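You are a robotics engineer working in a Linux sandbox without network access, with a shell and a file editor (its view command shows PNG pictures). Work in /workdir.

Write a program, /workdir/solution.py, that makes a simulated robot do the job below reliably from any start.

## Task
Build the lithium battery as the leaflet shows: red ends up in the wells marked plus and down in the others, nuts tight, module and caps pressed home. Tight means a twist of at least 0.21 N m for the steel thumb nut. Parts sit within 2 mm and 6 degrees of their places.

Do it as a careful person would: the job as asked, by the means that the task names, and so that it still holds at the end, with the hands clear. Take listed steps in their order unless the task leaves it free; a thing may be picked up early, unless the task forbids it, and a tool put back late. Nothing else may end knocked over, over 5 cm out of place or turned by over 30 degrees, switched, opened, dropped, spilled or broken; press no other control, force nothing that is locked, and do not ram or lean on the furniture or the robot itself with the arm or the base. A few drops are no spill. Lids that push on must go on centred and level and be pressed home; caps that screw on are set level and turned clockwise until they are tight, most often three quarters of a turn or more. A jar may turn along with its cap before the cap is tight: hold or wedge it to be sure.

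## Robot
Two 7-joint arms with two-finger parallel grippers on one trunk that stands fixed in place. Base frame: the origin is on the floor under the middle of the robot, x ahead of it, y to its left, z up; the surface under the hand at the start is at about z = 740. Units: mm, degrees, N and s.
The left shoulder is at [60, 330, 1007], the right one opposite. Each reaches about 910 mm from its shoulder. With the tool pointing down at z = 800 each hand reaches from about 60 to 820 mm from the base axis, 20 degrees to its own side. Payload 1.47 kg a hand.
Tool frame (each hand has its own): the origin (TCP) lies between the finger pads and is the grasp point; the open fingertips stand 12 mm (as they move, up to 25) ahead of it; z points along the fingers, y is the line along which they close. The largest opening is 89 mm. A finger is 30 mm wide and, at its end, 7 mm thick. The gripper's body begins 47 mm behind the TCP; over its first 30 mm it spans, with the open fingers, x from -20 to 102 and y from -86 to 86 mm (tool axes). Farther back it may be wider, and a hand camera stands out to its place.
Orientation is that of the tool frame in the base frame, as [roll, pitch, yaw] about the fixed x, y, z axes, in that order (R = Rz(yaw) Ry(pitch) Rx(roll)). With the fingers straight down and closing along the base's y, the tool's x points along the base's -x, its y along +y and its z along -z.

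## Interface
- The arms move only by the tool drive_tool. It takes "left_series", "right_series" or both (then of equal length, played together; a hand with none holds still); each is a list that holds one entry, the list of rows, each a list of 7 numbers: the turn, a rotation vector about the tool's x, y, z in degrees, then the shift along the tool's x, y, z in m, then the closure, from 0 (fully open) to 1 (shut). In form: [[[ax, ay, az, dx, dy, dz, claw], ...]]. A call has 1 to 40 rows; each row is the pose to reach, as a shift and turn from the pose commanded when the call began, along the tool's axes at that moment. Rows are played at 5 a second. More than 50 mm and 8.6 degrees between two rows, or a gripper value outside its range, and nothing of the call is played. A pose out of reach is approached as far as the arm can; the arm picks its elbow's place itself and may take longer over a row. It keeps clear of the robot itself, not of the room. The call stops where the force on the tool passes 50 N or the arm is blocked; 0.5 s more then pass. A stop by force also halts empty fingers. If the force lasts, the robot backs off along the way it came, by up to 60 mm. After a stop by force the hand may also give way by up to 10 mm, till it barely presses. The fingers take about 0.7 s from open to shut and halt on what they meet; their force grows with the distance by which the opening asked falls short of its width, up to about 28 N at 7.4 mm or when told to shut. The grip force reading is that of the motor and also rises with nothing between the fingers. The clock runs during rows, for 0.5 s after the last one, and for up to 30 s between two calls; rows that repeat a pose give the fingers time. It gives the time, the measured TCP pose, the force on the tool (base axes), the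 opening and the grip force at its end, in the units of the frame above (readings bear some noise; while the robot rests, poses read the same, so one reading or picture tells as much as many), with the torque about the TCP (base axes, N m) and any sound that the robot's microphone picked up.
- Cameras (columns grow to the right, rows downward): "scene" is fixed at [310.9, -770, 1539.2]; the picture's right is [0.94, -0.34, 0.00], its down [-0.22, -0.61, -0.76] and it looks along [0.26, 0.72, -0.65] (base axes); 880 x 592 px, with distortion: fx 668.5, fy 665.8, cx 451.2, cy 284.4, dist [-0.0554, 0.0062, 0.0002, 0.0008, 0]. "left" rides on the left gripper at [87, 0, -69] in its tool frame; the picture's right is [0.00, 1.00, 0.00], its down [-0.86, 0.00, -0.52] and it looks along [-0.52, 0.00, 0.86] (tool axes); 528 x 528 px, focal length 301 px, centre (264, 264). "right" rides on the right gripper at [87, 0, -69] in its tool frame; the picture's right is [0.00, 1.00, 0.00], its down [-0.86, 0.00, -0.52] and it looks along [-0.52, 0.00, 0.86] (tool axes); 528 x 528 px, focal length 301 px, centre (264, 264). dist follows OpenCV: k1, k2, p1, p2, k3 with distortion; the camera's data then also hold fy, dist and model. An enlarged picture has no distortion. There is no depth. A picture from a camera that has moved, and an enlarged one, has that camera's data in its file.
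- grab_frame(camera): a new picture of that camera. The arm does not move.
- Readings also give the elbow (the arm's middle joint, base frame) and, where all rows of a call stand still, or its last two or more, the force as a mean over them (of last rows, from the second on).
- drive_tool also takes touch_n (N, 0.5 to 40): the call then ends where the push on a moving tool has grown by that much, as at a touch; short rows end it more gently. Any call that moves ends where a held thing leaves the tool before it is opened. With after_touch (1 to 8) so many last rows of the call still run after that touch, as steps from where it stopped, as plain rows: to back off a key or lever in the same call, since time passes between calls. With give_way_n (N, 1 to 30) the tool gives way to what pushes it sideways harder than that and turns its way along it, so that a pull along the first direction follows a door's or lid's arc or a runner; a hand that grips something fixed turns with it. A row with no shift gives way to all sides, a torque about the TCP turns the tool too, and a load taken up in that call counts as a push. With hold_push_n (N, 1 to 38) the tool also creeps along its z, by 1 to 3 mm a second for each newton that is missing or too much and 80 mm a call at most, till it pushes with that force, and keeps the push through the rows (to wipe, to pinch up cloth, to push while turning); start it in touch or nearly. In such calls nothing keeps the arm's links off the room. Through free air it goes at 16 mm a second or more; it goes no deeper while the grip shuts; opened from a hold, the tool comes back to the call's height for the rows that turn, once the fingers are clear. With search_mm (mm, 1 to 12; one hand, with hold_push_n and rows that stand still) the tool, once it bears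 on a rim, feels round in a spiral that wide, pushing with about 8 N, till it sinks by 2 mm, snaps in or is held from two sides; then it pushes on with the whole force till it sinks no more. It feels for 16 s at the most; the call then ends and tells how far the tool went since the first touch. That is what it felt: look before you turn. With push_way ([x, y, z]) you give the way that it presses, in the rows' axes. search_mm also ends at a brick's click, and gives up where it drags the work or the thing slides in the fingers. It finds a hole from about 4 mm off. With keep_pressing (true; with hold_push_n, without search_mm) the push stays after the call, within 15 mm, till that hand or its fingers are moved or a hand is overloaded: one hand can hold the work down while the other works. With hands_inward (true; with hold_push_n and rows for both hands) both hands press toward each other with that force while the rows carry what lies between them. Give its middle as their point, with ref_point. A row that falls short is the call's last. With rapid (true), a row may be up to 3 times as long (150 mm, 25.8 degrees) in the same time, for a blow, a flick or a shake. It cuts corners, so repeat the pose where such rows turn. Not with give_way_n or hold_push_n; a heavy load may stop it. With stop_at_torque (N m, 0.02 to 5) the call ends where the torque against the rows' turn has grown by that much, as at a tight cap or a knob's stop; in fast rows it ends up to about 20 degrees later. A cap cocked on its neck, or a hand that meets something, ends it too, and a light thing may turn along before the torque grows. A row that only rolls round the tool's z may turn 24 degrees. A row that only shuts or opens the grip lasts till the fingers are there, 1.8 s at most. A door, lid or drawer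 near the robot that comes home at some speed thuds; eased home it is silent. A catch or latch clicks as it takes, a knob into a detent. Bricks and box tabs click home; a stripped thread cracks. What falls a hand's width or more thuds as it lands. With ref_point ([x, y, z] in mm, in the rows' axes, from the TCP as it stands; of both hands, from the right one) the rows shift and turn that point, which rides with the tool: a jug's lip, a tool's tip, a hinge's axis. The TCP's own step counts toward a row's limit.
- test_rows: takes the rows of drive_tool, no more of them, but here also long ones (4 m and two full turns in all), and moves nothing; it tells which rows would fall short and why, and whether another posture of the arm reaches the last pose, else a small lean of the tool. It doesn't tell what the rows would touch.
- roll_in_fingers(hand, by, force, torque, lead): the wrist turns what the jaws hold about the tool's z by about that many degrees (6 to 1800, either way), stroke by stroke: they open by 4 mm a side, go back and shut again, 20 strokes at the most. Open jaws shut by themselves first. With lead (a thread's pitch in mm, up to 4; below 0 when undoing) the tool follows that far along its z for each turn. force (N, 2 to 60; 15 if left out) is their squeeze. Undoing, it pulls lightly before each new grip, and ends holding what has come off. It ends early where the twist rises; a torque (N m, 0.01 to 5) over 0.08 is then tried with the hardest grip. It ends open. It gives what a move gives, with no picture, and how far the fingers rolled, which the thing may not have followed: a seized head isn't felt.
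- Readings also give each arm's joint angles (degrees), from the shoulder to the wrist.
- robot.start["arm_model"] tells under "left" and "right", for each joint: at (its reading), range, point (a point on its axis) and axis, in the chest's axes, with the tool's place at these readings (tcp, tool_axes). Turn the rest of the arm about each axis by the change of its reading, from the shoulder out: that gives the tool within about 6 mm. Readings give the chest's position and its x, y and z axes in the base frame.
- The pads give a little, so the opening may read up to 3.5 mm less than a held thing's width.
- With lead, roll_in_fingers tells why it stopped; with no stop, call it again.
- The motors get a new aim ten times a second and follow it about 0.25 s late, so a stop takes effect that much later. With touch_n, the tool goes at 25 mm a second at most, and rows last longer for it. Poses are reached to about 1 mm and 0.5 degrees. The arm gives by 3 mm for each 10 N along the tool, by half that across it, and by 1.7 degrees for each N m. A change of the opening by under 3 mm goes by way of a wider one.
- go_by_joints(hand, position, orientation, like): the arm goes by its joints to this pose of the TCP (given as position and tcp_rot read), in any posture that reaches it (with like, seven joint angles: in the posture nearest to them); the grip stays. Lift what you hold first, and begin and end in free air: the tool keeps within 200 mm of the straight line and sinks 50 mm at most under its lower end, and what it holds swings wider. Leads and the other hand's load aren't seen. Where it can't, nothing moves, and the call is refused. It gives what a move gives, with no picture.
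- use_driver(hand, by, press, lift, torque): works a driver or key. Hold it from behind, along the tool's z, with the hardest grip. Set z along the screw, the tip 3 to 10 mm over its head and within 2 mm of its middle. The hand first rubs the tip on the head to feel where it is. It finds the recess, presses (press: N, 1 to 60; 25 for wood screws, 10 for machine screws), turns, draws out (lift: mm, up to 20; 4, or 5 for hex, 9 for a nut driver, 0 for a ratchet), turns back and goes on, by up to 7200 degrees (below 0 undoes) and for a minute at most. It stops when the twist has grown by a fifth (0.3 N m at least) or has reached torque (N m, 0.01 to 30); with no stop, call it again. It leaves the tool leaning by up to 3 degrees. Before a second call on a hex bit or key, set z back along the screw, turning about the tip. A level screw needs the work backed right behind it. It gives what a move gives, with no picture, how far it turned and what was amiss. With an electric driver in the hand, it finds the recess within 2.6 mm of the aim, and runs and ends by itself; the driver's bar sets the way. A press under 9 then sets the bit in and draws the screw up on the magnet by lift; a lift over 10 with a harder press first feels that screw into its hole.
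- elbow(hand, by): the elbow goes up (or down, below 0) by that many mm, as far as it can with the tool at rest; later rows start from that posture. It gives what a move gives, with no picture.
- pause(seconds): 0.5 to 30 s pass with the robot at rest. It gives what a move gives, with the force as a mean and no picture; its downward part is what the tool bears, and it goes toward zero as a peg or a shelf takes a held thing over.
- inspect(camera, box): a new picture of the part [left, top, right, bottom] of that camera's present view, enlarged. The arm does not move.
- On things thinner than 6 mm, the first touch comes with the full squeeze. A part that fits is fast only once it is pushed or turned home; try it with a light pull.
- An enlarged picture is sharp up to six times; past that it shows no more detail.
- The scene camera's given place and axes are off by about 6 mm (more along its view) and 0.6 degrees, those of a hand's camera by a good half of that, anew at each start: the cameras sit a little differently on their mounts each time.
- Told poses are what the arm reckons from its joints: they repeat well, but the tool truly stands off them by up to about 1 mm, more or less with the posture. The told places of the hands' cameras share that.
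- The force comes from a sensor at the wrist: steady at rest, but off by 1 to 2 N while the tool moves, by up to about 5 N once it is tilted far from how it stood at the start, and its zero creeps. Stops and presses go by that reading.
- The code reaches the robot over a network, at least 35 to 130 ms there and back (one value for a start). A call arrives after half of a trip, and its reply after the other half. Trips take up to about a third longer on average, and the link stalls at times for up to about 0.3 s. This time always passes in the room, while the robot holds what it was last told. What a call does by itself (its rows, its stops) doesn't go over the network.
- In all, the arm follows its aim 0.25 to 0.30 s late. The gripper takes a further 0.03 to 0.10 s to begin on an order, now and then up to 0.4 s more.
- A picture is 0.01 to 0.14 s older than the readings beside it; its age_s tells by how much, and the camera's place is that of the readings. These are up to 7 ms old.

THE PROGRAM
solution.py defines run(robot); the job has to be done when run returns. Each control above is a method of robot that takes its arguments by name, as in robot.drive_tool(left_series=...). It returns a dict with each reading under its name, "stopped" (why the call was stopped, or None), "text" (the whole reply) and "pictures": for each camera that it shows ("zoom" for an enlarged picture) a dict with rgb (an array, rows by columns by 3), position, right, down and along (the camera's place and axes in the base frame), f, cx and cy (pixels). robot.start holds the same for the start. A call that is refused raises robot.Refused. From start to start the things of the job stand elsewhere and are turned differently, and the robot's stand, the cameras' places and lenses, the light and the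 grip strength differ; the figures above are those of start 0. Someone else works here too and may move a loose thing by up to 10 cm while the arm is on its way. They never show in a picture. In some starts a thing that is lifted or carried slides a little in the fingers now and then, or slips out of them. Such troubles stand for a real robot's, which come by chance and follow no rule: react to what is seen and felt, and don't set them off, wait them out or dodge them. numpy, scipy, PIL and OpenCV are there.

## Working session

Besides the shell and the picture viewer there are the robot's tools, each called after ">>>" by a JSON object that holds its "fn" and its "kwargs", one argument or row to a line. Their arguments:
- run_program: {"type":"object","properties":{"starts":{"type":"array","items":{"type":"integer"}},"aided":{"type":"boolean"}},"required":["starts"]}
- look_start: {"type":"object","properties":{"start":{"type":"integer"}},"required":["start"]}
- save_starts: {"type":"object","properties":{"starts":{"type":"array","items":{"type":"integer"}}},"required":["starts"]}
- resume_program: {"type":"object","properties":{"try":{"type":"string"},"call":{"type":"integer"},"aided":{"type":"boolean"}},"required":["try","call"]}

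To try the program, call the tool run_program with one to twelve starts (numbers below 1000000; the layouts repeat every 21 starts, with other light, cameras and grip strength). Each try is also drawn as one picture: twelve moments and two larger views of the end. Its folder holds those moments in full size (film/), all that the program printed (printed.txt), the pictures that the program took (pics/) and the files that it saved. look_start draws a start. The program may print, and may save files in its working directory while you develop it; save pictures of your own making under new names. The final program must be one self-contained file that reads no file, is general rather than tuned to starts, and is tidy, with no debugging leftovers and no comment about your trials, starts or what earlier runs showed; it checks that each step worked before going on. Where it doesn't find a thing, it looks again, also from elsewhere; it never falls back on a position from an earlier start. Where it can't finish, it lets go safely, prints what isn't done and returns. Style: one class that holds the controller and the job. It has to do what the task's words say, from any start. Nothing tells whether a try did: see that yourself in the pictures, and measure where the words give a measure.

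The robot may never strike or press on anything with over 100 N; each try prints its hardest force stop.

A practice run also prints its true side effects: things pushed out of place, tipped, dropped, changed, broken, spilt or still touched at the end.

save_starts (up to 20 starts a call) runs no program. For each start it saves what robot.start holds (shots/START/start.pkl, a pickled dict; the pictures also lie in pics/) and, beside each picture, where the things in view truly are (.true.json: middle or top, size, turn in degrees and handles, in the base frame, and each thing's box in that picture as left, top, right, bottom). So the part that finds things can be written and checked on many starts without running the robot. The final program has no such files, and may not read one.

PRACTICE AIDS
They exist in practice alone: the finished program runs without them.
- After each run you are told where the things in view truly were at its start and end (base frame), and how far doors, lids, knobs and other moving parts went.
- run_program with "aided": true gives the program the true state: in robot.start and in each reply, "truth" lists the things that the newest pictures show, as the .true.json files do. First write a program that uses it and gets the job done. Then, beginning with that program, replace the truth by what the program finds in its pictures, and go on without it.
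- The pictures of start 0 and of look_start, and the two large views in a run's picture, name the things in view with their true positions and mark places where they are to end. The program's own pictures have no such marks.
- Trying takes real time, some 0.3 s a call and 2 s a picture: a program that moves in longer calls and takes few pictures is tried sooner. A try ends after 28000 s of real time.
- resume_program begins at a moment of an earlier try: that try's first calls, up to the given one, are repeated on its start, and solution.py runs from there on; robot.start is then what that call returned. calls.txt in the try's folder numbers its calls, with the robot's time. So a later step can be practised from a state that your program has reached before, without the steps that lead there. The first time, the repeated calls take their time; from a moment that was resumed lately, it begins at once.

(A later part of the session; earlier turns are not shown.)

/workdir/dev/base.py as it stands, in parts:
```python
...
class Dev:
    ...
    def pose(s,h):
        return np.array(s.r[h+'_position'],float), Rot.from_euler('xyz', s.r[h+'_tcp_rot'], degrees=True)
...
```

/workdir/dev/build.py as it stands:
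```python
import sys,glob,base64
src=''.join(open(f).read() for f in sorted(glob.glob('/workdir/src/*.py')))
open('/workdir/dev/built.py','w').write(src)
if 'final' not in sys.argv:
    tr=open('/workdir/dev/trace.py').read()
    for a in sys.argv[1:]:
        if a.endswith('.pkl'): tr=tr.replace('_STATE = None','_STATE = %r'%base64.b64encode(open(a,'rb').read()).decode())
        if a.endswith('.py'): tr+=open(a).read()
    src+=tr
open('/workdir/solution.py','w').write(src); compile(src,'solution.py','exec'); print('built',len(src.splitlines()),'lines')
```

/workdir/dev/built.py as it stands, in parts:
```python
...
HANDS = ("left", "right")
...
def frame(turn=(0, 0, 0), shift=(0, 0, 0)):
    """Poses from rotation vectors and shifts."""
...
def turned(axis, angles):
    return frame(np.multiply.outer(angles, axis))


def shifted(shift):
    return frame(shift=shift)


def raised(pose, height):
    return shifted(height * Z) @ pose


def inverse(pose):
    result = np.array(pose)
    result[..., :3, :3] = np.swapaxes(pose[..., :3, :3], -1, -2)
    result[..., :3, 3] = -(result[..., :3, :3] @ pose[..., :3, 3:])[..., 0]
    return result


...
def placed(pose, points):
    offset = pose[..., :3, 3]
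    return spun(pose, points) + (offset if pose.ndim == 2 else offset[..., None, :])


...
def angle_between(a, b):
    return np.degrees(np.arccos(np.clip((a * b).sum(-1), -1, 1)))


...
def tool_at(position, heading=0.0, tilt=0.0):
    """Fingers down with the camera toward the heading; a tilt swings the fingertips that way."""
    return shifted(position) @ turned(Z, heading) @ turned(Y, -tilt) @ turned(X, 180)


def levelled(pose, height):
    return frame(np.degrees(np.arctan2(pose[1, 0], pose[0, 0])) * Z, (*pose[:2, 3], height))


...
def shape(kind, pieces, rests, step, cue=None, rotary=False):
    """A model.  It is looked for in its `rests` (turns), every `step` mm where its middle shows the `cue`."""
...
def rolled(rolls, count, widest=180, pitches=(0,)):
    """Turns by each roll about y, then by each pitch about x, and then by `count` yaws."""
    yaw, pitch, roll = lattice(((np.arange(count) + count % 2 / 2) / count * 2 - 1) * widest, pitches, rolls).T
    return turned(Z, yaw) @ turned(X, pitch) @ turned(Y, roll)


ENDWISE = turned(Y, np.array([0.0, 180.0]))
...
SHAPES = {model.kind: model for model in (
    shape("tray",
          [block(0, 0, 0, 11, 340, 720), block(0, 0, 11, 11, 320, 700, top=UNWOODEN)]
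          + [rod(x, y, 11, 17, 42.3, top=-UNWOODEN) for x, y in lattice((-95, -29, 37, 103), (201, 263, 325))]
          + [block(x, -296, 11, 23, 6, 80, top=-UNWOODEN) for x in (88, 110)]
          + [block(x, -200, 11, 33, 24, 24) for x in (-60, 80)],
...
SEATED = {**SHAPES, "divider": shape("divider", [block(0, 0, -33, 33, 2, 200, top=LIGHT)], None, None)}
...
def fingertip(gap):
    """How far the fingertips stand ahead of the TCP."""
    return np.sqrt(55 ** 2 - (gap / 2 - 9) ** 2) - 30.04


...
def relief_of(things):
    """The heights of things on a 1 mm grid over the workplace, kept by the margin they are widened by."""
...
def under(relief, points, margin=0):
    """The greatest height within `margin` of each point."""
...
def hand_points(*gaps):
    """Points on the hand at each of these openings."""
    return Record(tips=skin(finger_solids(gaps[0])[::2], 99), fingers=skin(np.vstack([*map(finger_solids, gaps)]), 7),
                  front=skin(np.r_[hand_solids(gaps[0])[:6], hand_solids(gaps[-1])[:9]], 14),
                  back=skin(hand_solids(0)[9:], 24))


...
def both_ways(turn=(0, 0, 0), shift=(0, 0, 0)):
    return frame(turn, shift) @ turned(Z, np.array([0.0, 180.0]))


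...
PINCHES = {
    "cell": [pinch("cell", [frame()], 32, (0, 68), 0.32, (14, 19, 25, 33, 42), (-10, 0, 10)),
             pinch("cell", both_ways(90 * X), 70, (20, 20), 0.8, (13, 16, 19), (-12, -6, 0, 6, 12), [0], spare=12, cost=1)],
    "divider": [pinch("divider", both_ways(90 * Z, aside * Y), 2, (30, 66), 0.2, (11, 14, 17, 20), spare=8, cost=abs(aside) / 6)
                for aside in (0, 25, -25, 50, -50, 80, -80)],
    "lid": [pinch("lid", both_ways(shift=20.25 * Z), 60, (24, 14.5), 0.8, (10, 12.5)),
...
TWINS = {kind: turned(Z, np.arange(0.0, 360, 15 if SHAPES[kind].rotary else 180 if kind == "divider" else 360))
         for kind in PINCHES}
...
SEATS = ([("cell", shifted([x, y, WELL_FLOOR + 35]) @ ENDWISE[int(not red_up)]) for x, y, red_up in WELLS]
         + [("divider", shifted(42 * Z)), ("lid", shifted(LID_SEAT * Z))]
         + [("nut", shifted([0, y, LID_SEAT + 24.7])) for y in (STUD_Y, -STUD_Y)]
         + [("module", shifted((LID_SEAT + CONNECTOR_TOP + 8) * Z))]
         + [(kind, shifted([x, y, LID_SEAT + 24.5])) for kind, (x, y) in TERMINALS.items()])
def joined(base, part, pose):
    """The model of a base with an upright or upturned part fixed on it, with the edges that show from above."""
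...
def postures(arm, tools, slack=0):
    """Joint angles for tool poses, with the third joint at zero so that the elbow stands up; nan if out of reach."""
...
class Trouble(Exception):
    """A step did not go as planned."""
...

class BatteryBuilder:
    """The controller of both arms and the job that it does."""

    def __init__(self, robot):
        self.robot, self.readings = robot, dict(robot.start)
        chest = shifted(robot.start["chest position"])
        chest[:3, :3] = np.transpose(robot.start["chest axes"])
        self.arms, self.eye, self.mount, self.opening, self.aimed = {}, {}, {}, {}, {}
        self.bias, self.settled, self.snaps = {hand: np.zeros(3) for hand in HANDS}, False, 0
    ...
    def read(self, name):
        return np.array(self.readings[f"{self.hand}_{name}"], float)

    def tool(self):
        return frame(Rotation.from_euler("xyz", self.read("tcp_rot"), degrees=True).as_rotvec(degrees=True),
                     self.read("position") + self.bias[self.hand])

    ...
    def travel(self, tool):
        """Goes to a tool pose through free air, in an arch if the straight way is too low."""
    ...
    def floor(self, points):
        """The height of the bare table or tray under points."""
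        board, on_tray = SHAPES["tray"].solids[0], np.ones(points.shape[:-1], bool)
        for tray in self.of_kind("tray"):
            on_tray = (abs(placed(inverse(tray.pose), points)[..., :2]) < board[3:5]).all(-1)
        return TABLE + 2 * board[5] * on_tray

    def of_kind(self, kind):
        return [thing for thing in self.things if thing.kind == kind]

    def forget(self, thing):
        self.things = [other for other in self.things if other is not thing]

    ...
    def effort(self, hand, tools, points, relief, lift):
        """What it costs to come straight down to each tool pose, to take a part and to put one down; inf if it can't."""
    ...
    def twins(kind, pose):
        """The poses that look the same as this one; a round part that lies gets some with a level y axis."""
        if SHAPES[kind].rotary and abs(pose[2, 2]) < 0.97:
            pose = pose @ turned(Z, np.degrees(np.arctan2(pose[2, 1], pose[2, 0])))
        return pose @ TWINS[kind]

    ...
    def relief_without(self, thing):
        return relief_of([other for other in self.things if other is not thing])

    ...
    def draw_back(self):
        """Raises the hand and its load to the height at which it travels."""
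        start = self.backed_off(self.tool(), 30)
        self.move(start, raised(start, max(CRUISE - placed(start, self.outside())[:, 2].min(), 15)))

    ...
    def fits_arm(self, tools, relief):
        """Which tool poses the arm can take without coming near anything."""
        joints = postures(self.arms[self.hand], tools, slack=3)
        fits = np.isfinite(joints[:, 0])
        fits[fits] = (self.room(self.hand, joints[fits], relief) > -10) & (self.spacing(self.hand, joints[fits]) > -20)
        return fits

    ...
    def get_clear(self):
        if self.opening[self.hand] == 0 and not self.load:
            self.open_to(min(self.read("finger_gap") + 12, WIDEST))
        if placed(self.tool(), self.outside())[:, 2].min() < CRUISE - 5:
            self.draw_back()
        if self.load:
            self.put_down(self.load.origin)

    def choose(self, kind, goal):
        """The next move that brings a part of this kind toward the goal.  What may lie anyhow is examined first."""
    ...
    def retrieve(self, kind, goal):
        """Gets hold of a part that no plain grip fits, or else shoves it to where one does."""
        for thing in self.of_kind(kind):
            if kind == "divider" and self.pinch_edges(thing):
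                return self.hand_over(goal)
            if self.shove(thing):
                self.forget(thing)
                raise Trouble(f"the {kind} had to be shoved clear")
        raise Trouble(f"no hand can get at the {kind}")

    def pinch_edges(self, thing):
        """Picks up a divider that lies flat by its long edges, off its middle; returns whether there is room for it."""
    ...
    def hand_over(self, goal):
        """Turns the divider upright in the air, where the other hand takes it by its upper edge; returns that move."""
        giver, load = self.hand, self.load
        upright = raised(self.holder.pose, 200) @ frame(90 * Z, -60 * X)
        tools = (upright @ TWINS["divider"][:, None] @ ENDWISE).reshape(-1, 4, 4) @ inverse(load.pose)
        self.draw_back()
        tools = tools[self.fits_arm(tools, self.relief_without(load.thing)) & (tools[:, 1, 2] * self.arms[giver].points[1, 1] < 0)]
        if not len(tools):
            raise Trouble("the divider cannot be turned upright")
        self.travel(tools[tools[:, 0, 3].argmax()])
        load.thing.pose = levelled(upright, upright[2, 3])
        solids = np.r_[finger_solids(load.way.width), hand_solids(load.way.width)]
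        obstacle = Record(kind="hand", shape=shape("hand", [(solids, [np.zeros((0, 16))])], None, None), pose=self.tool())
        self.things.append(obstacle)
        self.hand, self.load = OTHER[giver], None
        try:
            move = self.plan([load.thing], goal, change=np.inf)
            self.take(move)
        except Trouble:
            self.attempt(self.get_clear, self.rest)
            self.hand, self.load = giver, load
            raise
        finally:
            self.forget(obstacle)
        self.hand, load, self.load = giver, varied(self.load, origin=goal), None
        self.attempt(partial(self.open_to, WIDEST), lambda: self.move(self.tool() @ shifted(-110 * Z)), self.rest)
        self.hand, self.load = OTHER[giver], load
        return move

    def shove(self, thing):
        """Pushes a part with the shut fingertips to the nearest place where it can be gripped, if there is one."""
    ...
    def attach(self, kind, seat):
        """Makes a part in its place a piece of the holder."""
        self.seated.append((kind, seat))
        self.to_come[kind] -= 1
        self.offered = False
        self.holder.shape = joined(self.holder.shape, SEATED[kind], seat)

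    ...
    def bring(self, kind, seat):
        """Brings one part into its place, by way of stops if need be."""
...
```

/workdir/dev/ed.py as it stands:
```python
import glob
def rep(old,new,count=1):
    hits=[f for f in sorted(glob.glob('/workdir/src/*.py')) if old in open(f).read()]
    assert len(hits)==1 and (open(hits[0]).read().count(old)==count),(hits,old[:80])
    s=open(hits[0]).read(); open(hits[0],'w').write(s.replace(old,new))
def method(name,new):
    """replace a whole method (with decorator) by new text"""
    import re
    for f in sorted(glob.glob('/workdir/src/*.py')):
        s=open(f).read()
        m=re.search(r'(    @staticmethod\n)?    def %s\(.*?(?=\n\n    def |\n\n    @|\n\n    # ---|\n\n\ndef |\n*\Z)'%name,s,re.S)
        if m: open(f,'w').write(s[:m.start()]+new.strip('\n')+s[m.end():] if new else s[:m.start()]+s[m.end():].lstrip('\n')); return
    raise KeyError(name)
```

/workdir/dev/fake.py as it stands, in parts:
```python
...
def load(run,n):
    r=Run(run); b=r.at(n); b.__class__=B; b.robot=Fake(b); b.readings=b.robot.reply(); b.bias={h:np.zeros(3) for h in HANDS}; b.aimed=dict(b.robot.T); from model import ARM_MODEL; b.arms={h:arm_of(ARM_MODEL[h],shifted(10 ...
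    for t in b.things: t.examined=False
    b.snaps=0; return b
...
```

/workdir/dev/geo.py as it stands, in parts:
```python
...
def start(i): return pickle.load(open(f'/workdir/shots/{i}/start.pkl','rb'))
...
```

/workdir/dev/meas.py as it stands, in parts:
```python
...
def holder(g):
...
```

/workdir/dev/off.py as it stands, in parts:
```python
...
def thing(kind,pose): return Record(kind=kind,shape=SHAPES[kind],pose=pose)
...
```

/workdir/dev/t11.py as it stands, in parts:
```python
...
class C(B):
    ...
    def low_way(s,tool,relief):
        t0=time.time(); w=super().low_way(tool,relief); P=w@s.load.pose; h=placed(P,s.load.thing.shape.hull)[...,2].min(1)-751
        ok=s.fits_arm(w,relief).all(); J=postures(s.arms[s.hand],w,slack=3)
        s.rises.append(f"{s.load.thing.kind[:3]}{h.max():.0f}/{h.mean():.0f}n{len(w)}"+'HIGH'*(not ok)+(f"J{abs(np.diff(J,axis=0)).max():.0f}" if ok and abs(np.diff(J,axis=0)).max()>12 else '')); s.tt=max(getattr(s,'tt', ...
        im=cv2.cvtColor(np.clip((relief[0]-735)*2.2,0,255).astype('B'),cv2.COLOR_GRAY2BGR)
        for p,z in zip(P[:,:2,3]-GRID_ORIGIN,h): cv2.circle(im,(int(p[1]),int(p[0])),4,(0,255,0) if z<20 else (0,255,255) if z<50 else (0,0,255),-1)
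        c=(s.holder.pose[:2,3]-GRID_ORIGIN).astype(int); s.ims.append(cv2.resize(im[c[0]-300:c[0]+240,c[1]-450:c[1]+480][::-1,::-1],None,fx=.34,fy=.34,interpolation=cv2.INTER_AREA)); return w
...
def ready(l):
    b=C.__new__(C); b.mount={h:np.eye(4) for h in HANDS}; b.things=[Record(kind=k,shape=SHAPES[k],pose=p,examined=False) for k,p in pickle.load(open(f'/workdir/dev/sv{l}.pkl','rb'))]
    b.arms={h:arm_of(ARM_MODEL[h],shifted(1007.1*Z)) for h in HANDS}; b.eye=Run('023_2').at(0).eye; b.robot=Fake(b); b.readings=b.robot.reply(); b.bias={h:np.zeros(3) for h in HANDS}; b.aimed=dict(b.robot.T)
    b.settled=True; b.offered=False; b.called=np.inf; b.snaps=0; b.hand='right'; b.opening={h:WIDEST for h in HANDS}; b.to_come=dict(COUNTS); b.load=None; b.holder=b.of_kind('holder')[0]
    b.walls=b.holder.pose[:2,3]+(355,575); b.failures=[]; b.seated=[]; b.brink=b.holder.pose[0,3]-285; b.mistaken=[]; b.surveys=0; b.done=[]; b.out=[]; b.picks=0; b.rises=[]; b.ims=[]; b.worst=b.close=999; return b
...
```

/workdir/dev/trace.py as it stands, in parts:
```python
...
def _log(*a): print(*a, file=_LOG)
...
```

```bash
cd /workdir/dev; cat > e44.py <<'EOF'
from ed import *
rep('''if kind == "divider" and self.pinch_edges(thing):''','''if kind == "divider" and self.pick_up(thing):''')
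rep('''"""Gets hold of a part that no plain grip fits, or else shoves it to where one does."""''','''"""Gets hold of a part for which there is no plain plan, or else shoves it to where there is one."""''')
method('pinch_edges','''
    def pick_up(self, thing):
        """Takes a fallen divider by its faces or, near one end, by its long edges; returns whether there is room for it."""
        along, relief = thing.pose[:3, 1], self.relief_without(thing)
        level = tool_at(thing.pose[:3, 3], np.degrees(np.arctan2(*along[1::-1])), np.degrees(np.arcsin(along[2])))
        level = inverse(thing.pose) @ level
        _, across, down = placed(inverse(level), thing.shape.hull).T
        width = np.ptp(across)
        grips = [level @ both_ways(shift=(aside, 0, down.max() - 5 - fingertip(width))) for aside in (50, -50, 65, -65, 80, -80)]
        edgewise = Record(width=width, opening=width + 10, points=hand_points(width, width + 10), grips=np.vstack(grips))
        moves = []
        for way in PINCHES["divider"] + [edgewise] * int(width > 45):
            grips = way.grips[(thing.pose @ way.grips)[:, 2, 2] < -0.35]
            moves += [Record(thing=thing, hand=hand, way=way, start=thing.pose, grip=grip, cost=cost) for hand in HANDS
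                      for grip, cost in zip(grips, self.effort(hand, thing.pose @ grips, way.points, relief, 140)[0])]
        move = min(moves, key=lambda move: move.cost)
        if move.cost < np.inf:
            self.take(move, 9 * (move.way is edgewise))
        return move.cost < np.inf
''')
rep('''        upright = raised(self.holder.pose, 200) @ frame(90 * Z, -60 * X)
        tools = (upright @ TWINS["divider"][:, None] @ ENDWISE).reshape(-1, 4, 4) @ inverse(load.pose)
        self.draw_back()
        tools = tools[self.fits_arm(tools, self.relief_without(load.thing)) & (tools[:, 1, 2] * self.arms[giver].points[1, 1] < 0)]
        if not len(tools):
            raise Trouble("the divider cannot be turned upright")
        self.travel(tools[tools[:, 0, 3].argmax()])
        load.thing.pose = levelled(upright, upright[2, 3])
''','''        tools = shifted((500, self.holder.pose[1, 3], 950)) @ rolled([0, 180], 24) @ inverse(load.pose)
        self.draw_back()
        tools = tools[self.fits_arm(tools, self.relief_without(load.thing))]
        if not len(tools):
            raise Trouble("the divider cannot be turned upright")
        self.travel(tools[(tools[:, 1, 2] * self.arms[giver].points[1, 1]).argmin()])
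        load.thing.pose = levelled(load.thing.pose, load.thing.pose[2, 3])
''')
EOF
python3 e44.py; cat > z10.py <<'EOF'
from t11 import *
from z7 import why
def after_cells(l):
    b=ready(l); b.walls=b.holder.pose[:2,3]+(415,655); b.things=[t for t in b.things if t.kind!='cell']
    for k,s in SEATS[:12]: b.attach(k,s)
    b.surveys=1; return b
class D(C):
    def take(s,m,*a):
        s._w=m.way.width; T=m.start@m.grip; s.out.append(f' [{m.hand[0]} w{m.way.width:.0f} at{m.grip[:3,3].round()} lean{angle_between(T[:3,2],-Z):.0f}]'); s.robot.gap[m.hand]=m.way.opening; super().take(m,*a)
    def go(s,j,tool=None):
        super().go(j,tool)
        if s.load and s.load.way.width>45 or s.load and abs(s.load.pose[0,3])>40: s.out.append(f' J{j.round()}')
    def come_down(s,tool,overshoot=0,target=None): super().come_down(tool,overshoot,target); return 0
if __name__=='__main__':
  rng=np.random.default_rng(1)
  for l in map(int,sys.argv[1:]):
    for case in range(5):
        b=after_cells(l); b.__class__=D; t=b.of_kind('divider')[0]; t.examined=True; rel=b.relief_without(t)
        if case==4: t.pose=b.holder.pose@inverse(shifted([536.27,-89.77,751]))@pickle.load(open('/tmp/div174.pkl','rb'))
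        else:
          for _ in range(3000):
            P=shifted(b.holder.pose[:3,3]*(1,1,0)+(rng.uniform(-200,130),rng.uniform(-330,250),0))@turned(Z,rng.uniform(0,360))@turned(Y,90); pts=placed(P,t.shape.hull); f=b.floor(pts)
            if np.ptp(f)==0 and (under(rel,pts,2)<=f[0]+1).all(): break
          else: print('no place'); continue
          t.pose=raised(P,f[0]+1)
        s=f'{l} {(t.pose-b.holder.pose)[:3,3].round()} {t.pose[:2,1].round(1)}'; t0=time.time()
        try: b.bring('divider',dict(SEATS)['divider']); s+=' OK'
        except Trouble as e: s+=f' !!{e}'
        print(s,''.join(b.out),f'room {b.worst:.0f} {time.time()-t0:.0f}s',flush=True)
EOF
(timeout 300 python3 z10.py 16 0 > /tmp/a.txt 2>&1 &  timeout 300 python3 z10.py 13 20 > /tmp/b.txt 2>&1; wait); tail -20 /tmp/a.txt /tmp/b.txt; cat /tmp/a.txt /tmp/b.txt | cut -c1-300
```

```text
16 [-141. -265.    1.] [0.9 0.5] OK  [l w66 at[-23. -50.   0.] lean0] J[43. 30.  0. 88. 52. 82. 19.] J[ 17.  16.   0. 134. 105.  82. 119.] div:r23/23h5.4 [r w2 at[ 0. 36. 46.] lean23] room 95 3s
no place
16 [-136. -267.    1.] [-0.8 -0.6] OK  [r w66 at[-23. -80.   0.] lean0] J[  5.  10.   0. 143.  95.  88. 117.] div:l15/15h6.3 [l w2 at[ 0. 33. 49.] lean15] room 95 2s
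no place
16 [  55. -133.   25.] [-0.7 -0.7] OK  [r w2 at[ 0. 93. 48.] lean48] J[ 27. -22.   0. 136. -19.  54. -33.] J[ 15.  -3.   0. 119.  25.  61. -86.] div:l23/22h5.4 [l w2 at[ 0. 36. 46.] lean23] room 95 2s
no place
0 [-132. -294.    1.] [-0.9  0.3] OK  [r w66 at[-23.  50.   0.] lean0] J[  4.  28.   0. 116.  93.  88. 126.] div:l23/22h5.4 [l w2 at[ 0. 36. 46.] lean23] room 94 3s
0 [-110. -249.    1.] [-0.9 -0.4] OK  [r w66 at[-23. -80.  -0.] lean0] J[  5.  10.   0. 143.  95.  88. 117.] div:l0/0h13.1 [l w2 at[ 0. 80. 37.] lean0] room 94 2s
0 [-130. -286.    1.] [ 0.9 -0.4] OK  [r w66 at[-23. -50.   0.] lean0] J[  5.  -8.   0. 142.  47.  70. -16.] J[  5.  14.   0. 137.  94.  88. -61.] div:l0/0h13.1 [l w2 at[ 0. 80. 37.] lean0] room 94 2s
0 [  56. -133.   25.] [-0.7 -0.7] OK  [r w2 at[ 0. 93. 48.] lean48] J[ 21. -13.   0. 129. -21.  50. -34.] J[ 15.  -3.   0. 119.  25.  61. -86.] div:l23/22h5.4 [l w2 at[ 0. 36. 46.] lean23] room 94 2s
no place
no place
no place
no place
13 [  56. -133.   25.] [-0.7 -0.7] OK  [r w2 at[ 0. 93. 48.] lean48] J[ 24.  -1.   0. 116. -20.  49. -33.] J[ 22.  -0.   0. 116.  25.  58. -81.] div:l23/22h5.4 [l w2 at[ 0. 36. 46.] lean23] room 146 2s
no place
20 [ -97. -319.    1.] [-1.  -0.1] OK  [r w66 at[-23. -80.  -0.] lean0] J[ 22.  13.   0. 138. 109.  80. 117.] div:l23/23h5.4 [l w2 at[ -0. -36.  46.] lean23] room 194 2s
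20 [ -90. -254.    1.] [-0.5 -0.9] OK  [r w66 at[-23.  50.  -0.] lean0] J[ 14.  11.   0. 117.  52.  67.  39.] J[ 16.  30.   0. 112. 103.  80. 127.] div:l22/23h5.4 [l w2 at[ 0. 36. 46.] lean22] room 194 3s
20 [ -99. -300.    1.] [ 1. -0.] OK  [r w66 at[-23. -50.   0.] lean0] J[ 20.  17.   0. 132. 108.  80. -61.] div:l23/23h5.4 [l w2 at[ 0. 36. 46.] lean23] room 194 3s
20 [  55. -134.   25.] [-0.7 -0.7] OK  [r w2 at[ 0. 93. 48.] lean48] J[ 32.  -1.   0. 116. -19.  51. -27.] J[ 27.   3.   0. 112.  24.  56. -75.] div:l23/23h5.4 [l w2 at[ 0. 36. 46.] lean23] room 194 2stail: option used in invalid context -- 2
```

```bash
cd /workdir; grep -h "PLAN divider" runs/027*/trace.txt | cut -c1-150; cd dev; cat > z11.py <<'EOF'
from z10 import *
class E(D):
    def plan(s,things,goal,*a,**k):
        if 'change' in k: print(things[0].pose[:3].round(1), s.things[-1].pose[:3].round(1)); why(s,things[0],.87); s.g=goal
        return super().plan(things,goal,*a,**k)
b=after_cells(16); b.__class__=E; t=b.of_kind('divider')[0]; t.examined=True
t.pose=shifted(b.holder.pose[:3,3]+(-136,-267,1))@turned(Z,127)@turned(Y,90)
b.bring('divider',dict(SEATS)['divider']); print(b.out)
EOF
python3 z11.py
```

```text
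PLAN divider right final=True cost1.5 [ 520. -239.  784.]->[586. -38. 799.] lean 0/0 w2 grip[ 0.  -0.  37.4] 0.7s
PLAN divider right final=True cost4.8 [ 520. -240.  784.]->[586. -41. 799.] lean 0/0 w2 grip[ 0.  -0.  37.4] 0.7s
PLAN divider right final=True cost1.5 [ 470. -290.  784.]->[536. -90. 799.] lean 0/0 w2 grip[ 0.  -0.  37.4] 0.6s
PLAN divider right final=True cost1.5 [ 571. -240.  784.]->[636. -39. 799.] lean 0/0 w2 grip[ 0.  -0.  37.4] 0.6s
PLAN divider right final=True cost1.5 [ 520. -240.  784.]->[585. -38. 799.] lean 0/0 w2 grip[ 0.  -0.  37.4] 0.6s
PLAN divider right final=True cost0.8 [ 470. -290.  784.]->[536. -90. 799.] lean 0/0 w2 grip[ 0.  -0.  37.4] 0.5s
PLAN divider right final=True cost1.5 [ 520. -288.  784.]->[584. -88. 799.] lean 0/0 w2 grip[ 0.  -0.  37.4] 0.5s
PLAN divider right final=True cost1.5 [ 522. -239.  784.]->[586. -38. 799.] lean 0/0 w2 grip[ 0.  -0.  37.4] 0.6s
PLAN divider right final=True cost1.5 [ 520. -239.  784.]->[585. -38. 799.] lean 0/0 w2 grip[ 0.  -0.  37.4] 0.6s
PLAN divider right final=True cost7.9 [ 620. -189.  784.]->[684.  10. 799.] lean 8/8 w2 grip[22.1 -0.  51.3] 0.5s
PLAN divider left final=True cost1.5 [ 419. -240.  784.]->[486. -40. 799.] lean 0/0 w2 grip[ 0.  -0.  37.4] 0.7s
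PLAN divider right final=True cost1.5 [ 570. -239.  784.]->[635. -37. 799.] lean 0/0 w2 grip[ 0.  -0.  37.4] 0.5s
[[  0.   -1.    0.  500. ]
 [  1.    0.    0.  -37.8]
 [  0.    0.    1.  950. ]] [[ -1.   -0.    0.  550. ]
 [  0.    0.    1.  -52.3]
 [ -0.    1.    0.  950. ]]
  2 left 168 ik 100 ikup 92 tips 92 fing 92 links 84 body 84 room 84(0-38)
  2 right 168 ik 100 ikup 96 tips 96 fing 96 links 76 body 76 room 76(0-38)
  2 left 160 ik 100 ikup 94 tips 57 fing 56 links 52 body 52 room 52(0-38)
  2 right 160 ik 99 ikup 92 tips 53 fing 52 links 44 body 44 room 44(0-38)
  2 left 160 ik 100 ikup 94 tips 57 fing 56 links 52 body 52 room 52(0-38)
  2 right 160 ik 99 ikup 92 tips 53 fing 52 links 44 body 44 room 44(0-38)
  2 left 204 ik 118 ikup 111 tips 85 fing 85 links 85 body 85 room 85(0-68)
  2 right 204 ik 115 ikup 107 tips 81 fing 81 links 81 body 81 room 81(0-68)
  2 left 204 ik 118 ikup 111 tips 85 fing 85 links 85 body 85 room 85(0-68)
  2 right 204 ik 115 ikup 107 tips 81 fing 81 links 81 body 81 room 81(0-68)
  2 left 200 ik 110 ikup 106 tips 90 fing 90 links 90 body 90 room 90(0-68)
  2 right 200 ik 104 ikup 100 tips 82 fing 82 links 82 body 82 room 82(0-68)
  2 left 200 ik 110 ikup 106 tips 90 fing 90 links 90 body 90 room 90(0-68)
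  2 right 200 ik 104 ikup 100 tips 82 fing 82 links 82 body 82 room 82(0-68)
[' [r w66 at[-23.  50.  -0.] lean0]', ' J[  4.  28.   0. 116.  93.  88. 126.]', ' div:l22/22h5.4', ' [l w2 at[ 0. 36. 46.] lean22]']
```

```bash
cd /workdir/dev; cat > x_drop.py <<'EOF'

_Traced = BatteryBuilder
class BatteryBuilder(_Traced):
    def steps(self):
        seat = dict(SEATS)['divider']; self._rng = np.random.default_rng(int(self.robot.start['pictures']['left']['rgb'].sum()) % 100000)
        return [('drop', self.drop, 0), ('div', self.bring, 'divider', seat), ('drop', self.drop, 1), ('div', self.bring, 'divider', seat), ('shove', self.try_shove)]
    def truth(self, kind):
        return [(t.get('name'), t.get('middle') or t.get('top'), t.get('turn')) for t in self.readings.get('truth', []) if kind in str(t.get('name'))]
    def survey(self):
        r = super().survey(); _log('DIV', [(t.pose[:3, 3].round(), t.pose[:3, 0].round(2), t.pose[:3, 1].round(2)) for t in self.of_kind('divider')], self.truth('divider')); return r
    def drop(self, i):
        if getattr(self, '_dropped', -1) == i: return
        self._dropped = i; seat = dict(SEATS)['divider']; goal = raised(self.holder.pose @ seat, 6)
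        if i:
            self.holder.shape = SHAPES['holder']; self.seated = []; self.to_come['divider'] = 1
            self.things.append(Record(kind='divider', shape=SHAPES['divider'], pose=self.holder.pose @ seat, examined=True, quality=1, seen=99))
        else: self._home = self.of_kind('divider')[0].pose
        move = self.choose('divider', goal); self.take(move)
        full = SHAPES['holder']
        for k, s in SEATS[:12]: full = joined(full, SEATED[k], s)
        relief = relief_of([t for t in self.things if t is not move.thing] + [Record(shape=full, pose=self.holder.pose)])
        if i:
            self.move(raised(self.tool(), 85))
            ends = self.twins('divider', self._home) @ move.grip; end = ends[np.argmin(np.nan_to_num(abs(postures(self.arms[self.hand], ends)[:, 6]), nan=999))]
            way = self.low_way(raised(end, 35), relief); n = int(len(way) * self._rng.uniform(0.55, 0.9))
        else:
            way = self.low_way(raised(move.end @ move.grip, 80), relief); n = int(len(way) * self._rng.uniform(0.15, 0.55)) + 1
        self.move(*way[:n], step=16); _log('DROP', i, n, len(way), (move.thing.pose - self.holder.pose)[:3, 3].round(), move.thing.pose[:2, 1].round(2))
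        self.load = None; self.forget(move.thing); self.failures = []
        self.move(way[min(n, len(way) - 1)], gap=30)
        raise Trouble('dropped on purpose')
    def try_shove(self):
        if getattr(self, '_shoved', 0): return
        self._shoved = 1
        for t in self.of_kind('cell'):
            if abs(t.pose[2, 2]) < 0.5:
                _log('SHOVE', t.pose[:3, 3].round(), t.pose[:3, 2].round(2), self.shove(t)); self.forget(t); raise Trouble('shoved')
    def take(self, move, *a):
        _log('TAKE', move.hand, move.way.width, move.grip[:3, 3].round(), 'lean', angle_between((move.start @ move.grip)[:3, 2], -Z).round(), a); return super().take(move, *a)
EOF
cat > z12.py <<'EOF'
from t11 import *
import re
code=open('x_drop.py').read().replace('_Traced = BatteryBuilder','_Traced = C').replace('class BatteryBuilder','class F'); _log=print
exec(code)
b=ready(int(sys.argv[1])); b.__class__=F; b.walls=b.holder.pose[:2,3]+(415,655); b._rng=np.random.default_rng(2); seat=dict(SEATS)['divider']
for i in (0,1):
    t=b.of_kind('divider')[0] if not i else None
    try: b.drop(i)
    except Trouble as e: print(e)
    b.get_clear()
    if not i: t.pose=b._home; b.things.append(t); b.bring('divider',seat)
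try: b.try_shove()
except Trouble as e: print(e)
EOF
python3 z12.py 0; python3 z12.py 13; cd ..; python3 -c "
import json,glob
print(json.load(open(glob.glob('shots/0/**/*left.true.json',recursive=True)[0]))[:1] if 1 else 0)" 2>&1 | cut -c1-600
```

```text
TAKE right 2 [-0. -0. 37.] lean 0.0 ()
DROP 0 8 29 [  15. -178.   65.] [-0.88 -0.47]
dropped on purpose
TAKE right 2 [-0. -0. 37.] lean 0.0 ()
TAKE right 2 [-0. -0. 37.] lean 0.0 ()
DROP 1 18 29 [  56. -153.   65.] [-0.77 -0.64]
dropped on purpose
SHOVE [537. 372. 756.] [ 0.02  1.   -0.  ] True
shoved
TAKE right 2 [ 0.  5. 40.] lean 15.0 ()
DROP 0 8 30 [   5. -177.   67.] [-0.91 -0.41]
dropped on purpose
TAKE right 2 [ 0.  5. 40.] lean 15.0 ()
TAKE right 2 [ 0.  5. 40.] lean 15.0 ()
DROP 1 19 30 [  48. -159.   67.] [-0.81 -0.58]
dropped on purpose
Traceback (most recent call last):
  File "<string>", line 3, in <module>
    print(json.load(open(glob.glob('shots/0/**/*left.true.json',recursive=True)[0]))[:1] if 1 else 0)
          ~~~~~~~~~~~~~~~~~~~~~~~~~~~~~~~~~~~~~~~~~~~~~~~~~~~~~~~~~~~~~~~~~~~~~~~~~~^^^^
KeyError: slice(None, 1, None)
```

```bash
cd /workdir; head -c 700 $(ls shots/0/pics/*right.true.json | head -1); grep -n "WAY" runs/027_start174/trace.txt | sed -n 12,16p; grep -n -B3 -A3 "TROUBLE" runs/027_start174/trace.txt | cut -c1-220 | head -20
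```

```text
{"time_s": 0.0, "things": [{"name": "lithium cell", "centre": [317.0, 301.0, 775.0], "size": [32.0, 32.0, 70.0], "yaw": 61.0, "tilt": 0, "foot_top_z": [740.0, 810.0]}, {"name": "lithium cell", "centre": [598.0, 340.0, 775.0], "size": [32.0, 32.0, 70.0], "yaw": -16.0, "tilt": 0, "foot_top_z": [740.0, 810.0]}, {"name": "lithium cell", "centre": [415.0, 162.0, 786.0], "size": [32.0, 32.0, 70.0], "yaw": 25.0, "tilt": 180, "foot_top_z": [751.0, 821.0], "box": [504, 123, 528, 161]}, {"name": "lithium cell", "centre": [481.0, 286.0, 786.0], "size": [32.0, 32.0, 70.0], "yaw": -166.0, "tilt": 180, "foot_top_z": [751.0, 821.0]}, {"name": "lithium cell", "centre": [669.0, 363.0, 775.0], "size": [32.0, 275:    WAY n31 top38 mean23  0.5s
298:    WAY n17 top2 mean1  0.2s
313:    WAY n40 top38 mean22  0.4s
332:    WAY n32 top38 mean24  0.4s
351:    WAY n32 top16 mean10  0.5s
191-  #262 t480 l drive9 [456.5 318.4 808.7] g41.9 F[0.  0.1 0.6] Mz0.00 {'touch_n': 4}  
192-  #263 t481 l drive1 [456.5 318.4 808.8] g32.0 F[-0.2  0.   0.6] Mz0.01   
193-    WAY n37 top38 mean20  0.4s
194:  #264 drive_tool TROUBLE the cell slipped out of the fingers at [495. 250. 836.] :: 
195-!! RECOVER the cell slipped out of the fingers
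196-== recover call 264 t484 done 15 MB278
197-  #265 t485 l drive1 [494.7 249.5 835.1] g12.0 F[0.1 0.  0.6] Mz0.00   
--
434-  #542 t965 r drive8 [ 470.3 -290.3  821.4] g9.9 F[ 0.1 -0.3 -0.2] Mz0.02 {'touch_n': 4}  
435-  #543 t966 r drive1 [ 470.2 -290.3  821.6] g1.9 F[ 0.1 -0.2 -0.3] Mz0.00   
436-    WAY n29 top89 mean54  0.3s
437:  #544 drive_tool TROUBLE the divider slipped out of the fingers at [ 617. -204.  854.] :: 
438-!! RECOVER the divider slipped out of the fingers
439-== recover call 544 t971 done 24 MB368
440-  #545 t972 r drive1 [ 616.5 -204.5  854.3] g12.0 F[-0.2 -0.5 -0.6] Mz0.02   
```

```bash
cd /workdir; python3 - <<'EOF'
s=open('dev/x_drop.py').read()
s=s.replace("""[(t.get('name'), t.get('middle') or t.get('top'), t.get('turn')) for t in self.readings.get('truth', []) if kind in str(t.get('name'))]""","""[t for t in (lambda T: T.get('things', []) if isinstance(T, dict) else T or [])(self.readings.get('truth')) if kind in str(t)]""")
open('dev/x_drop.py','w').write(s)
EOF
python3 dev/build.py dev/x_drop.py; rm -rf dev/src_028x; cp -r src dev/src_028x
```

```text
built 1991 lines
```

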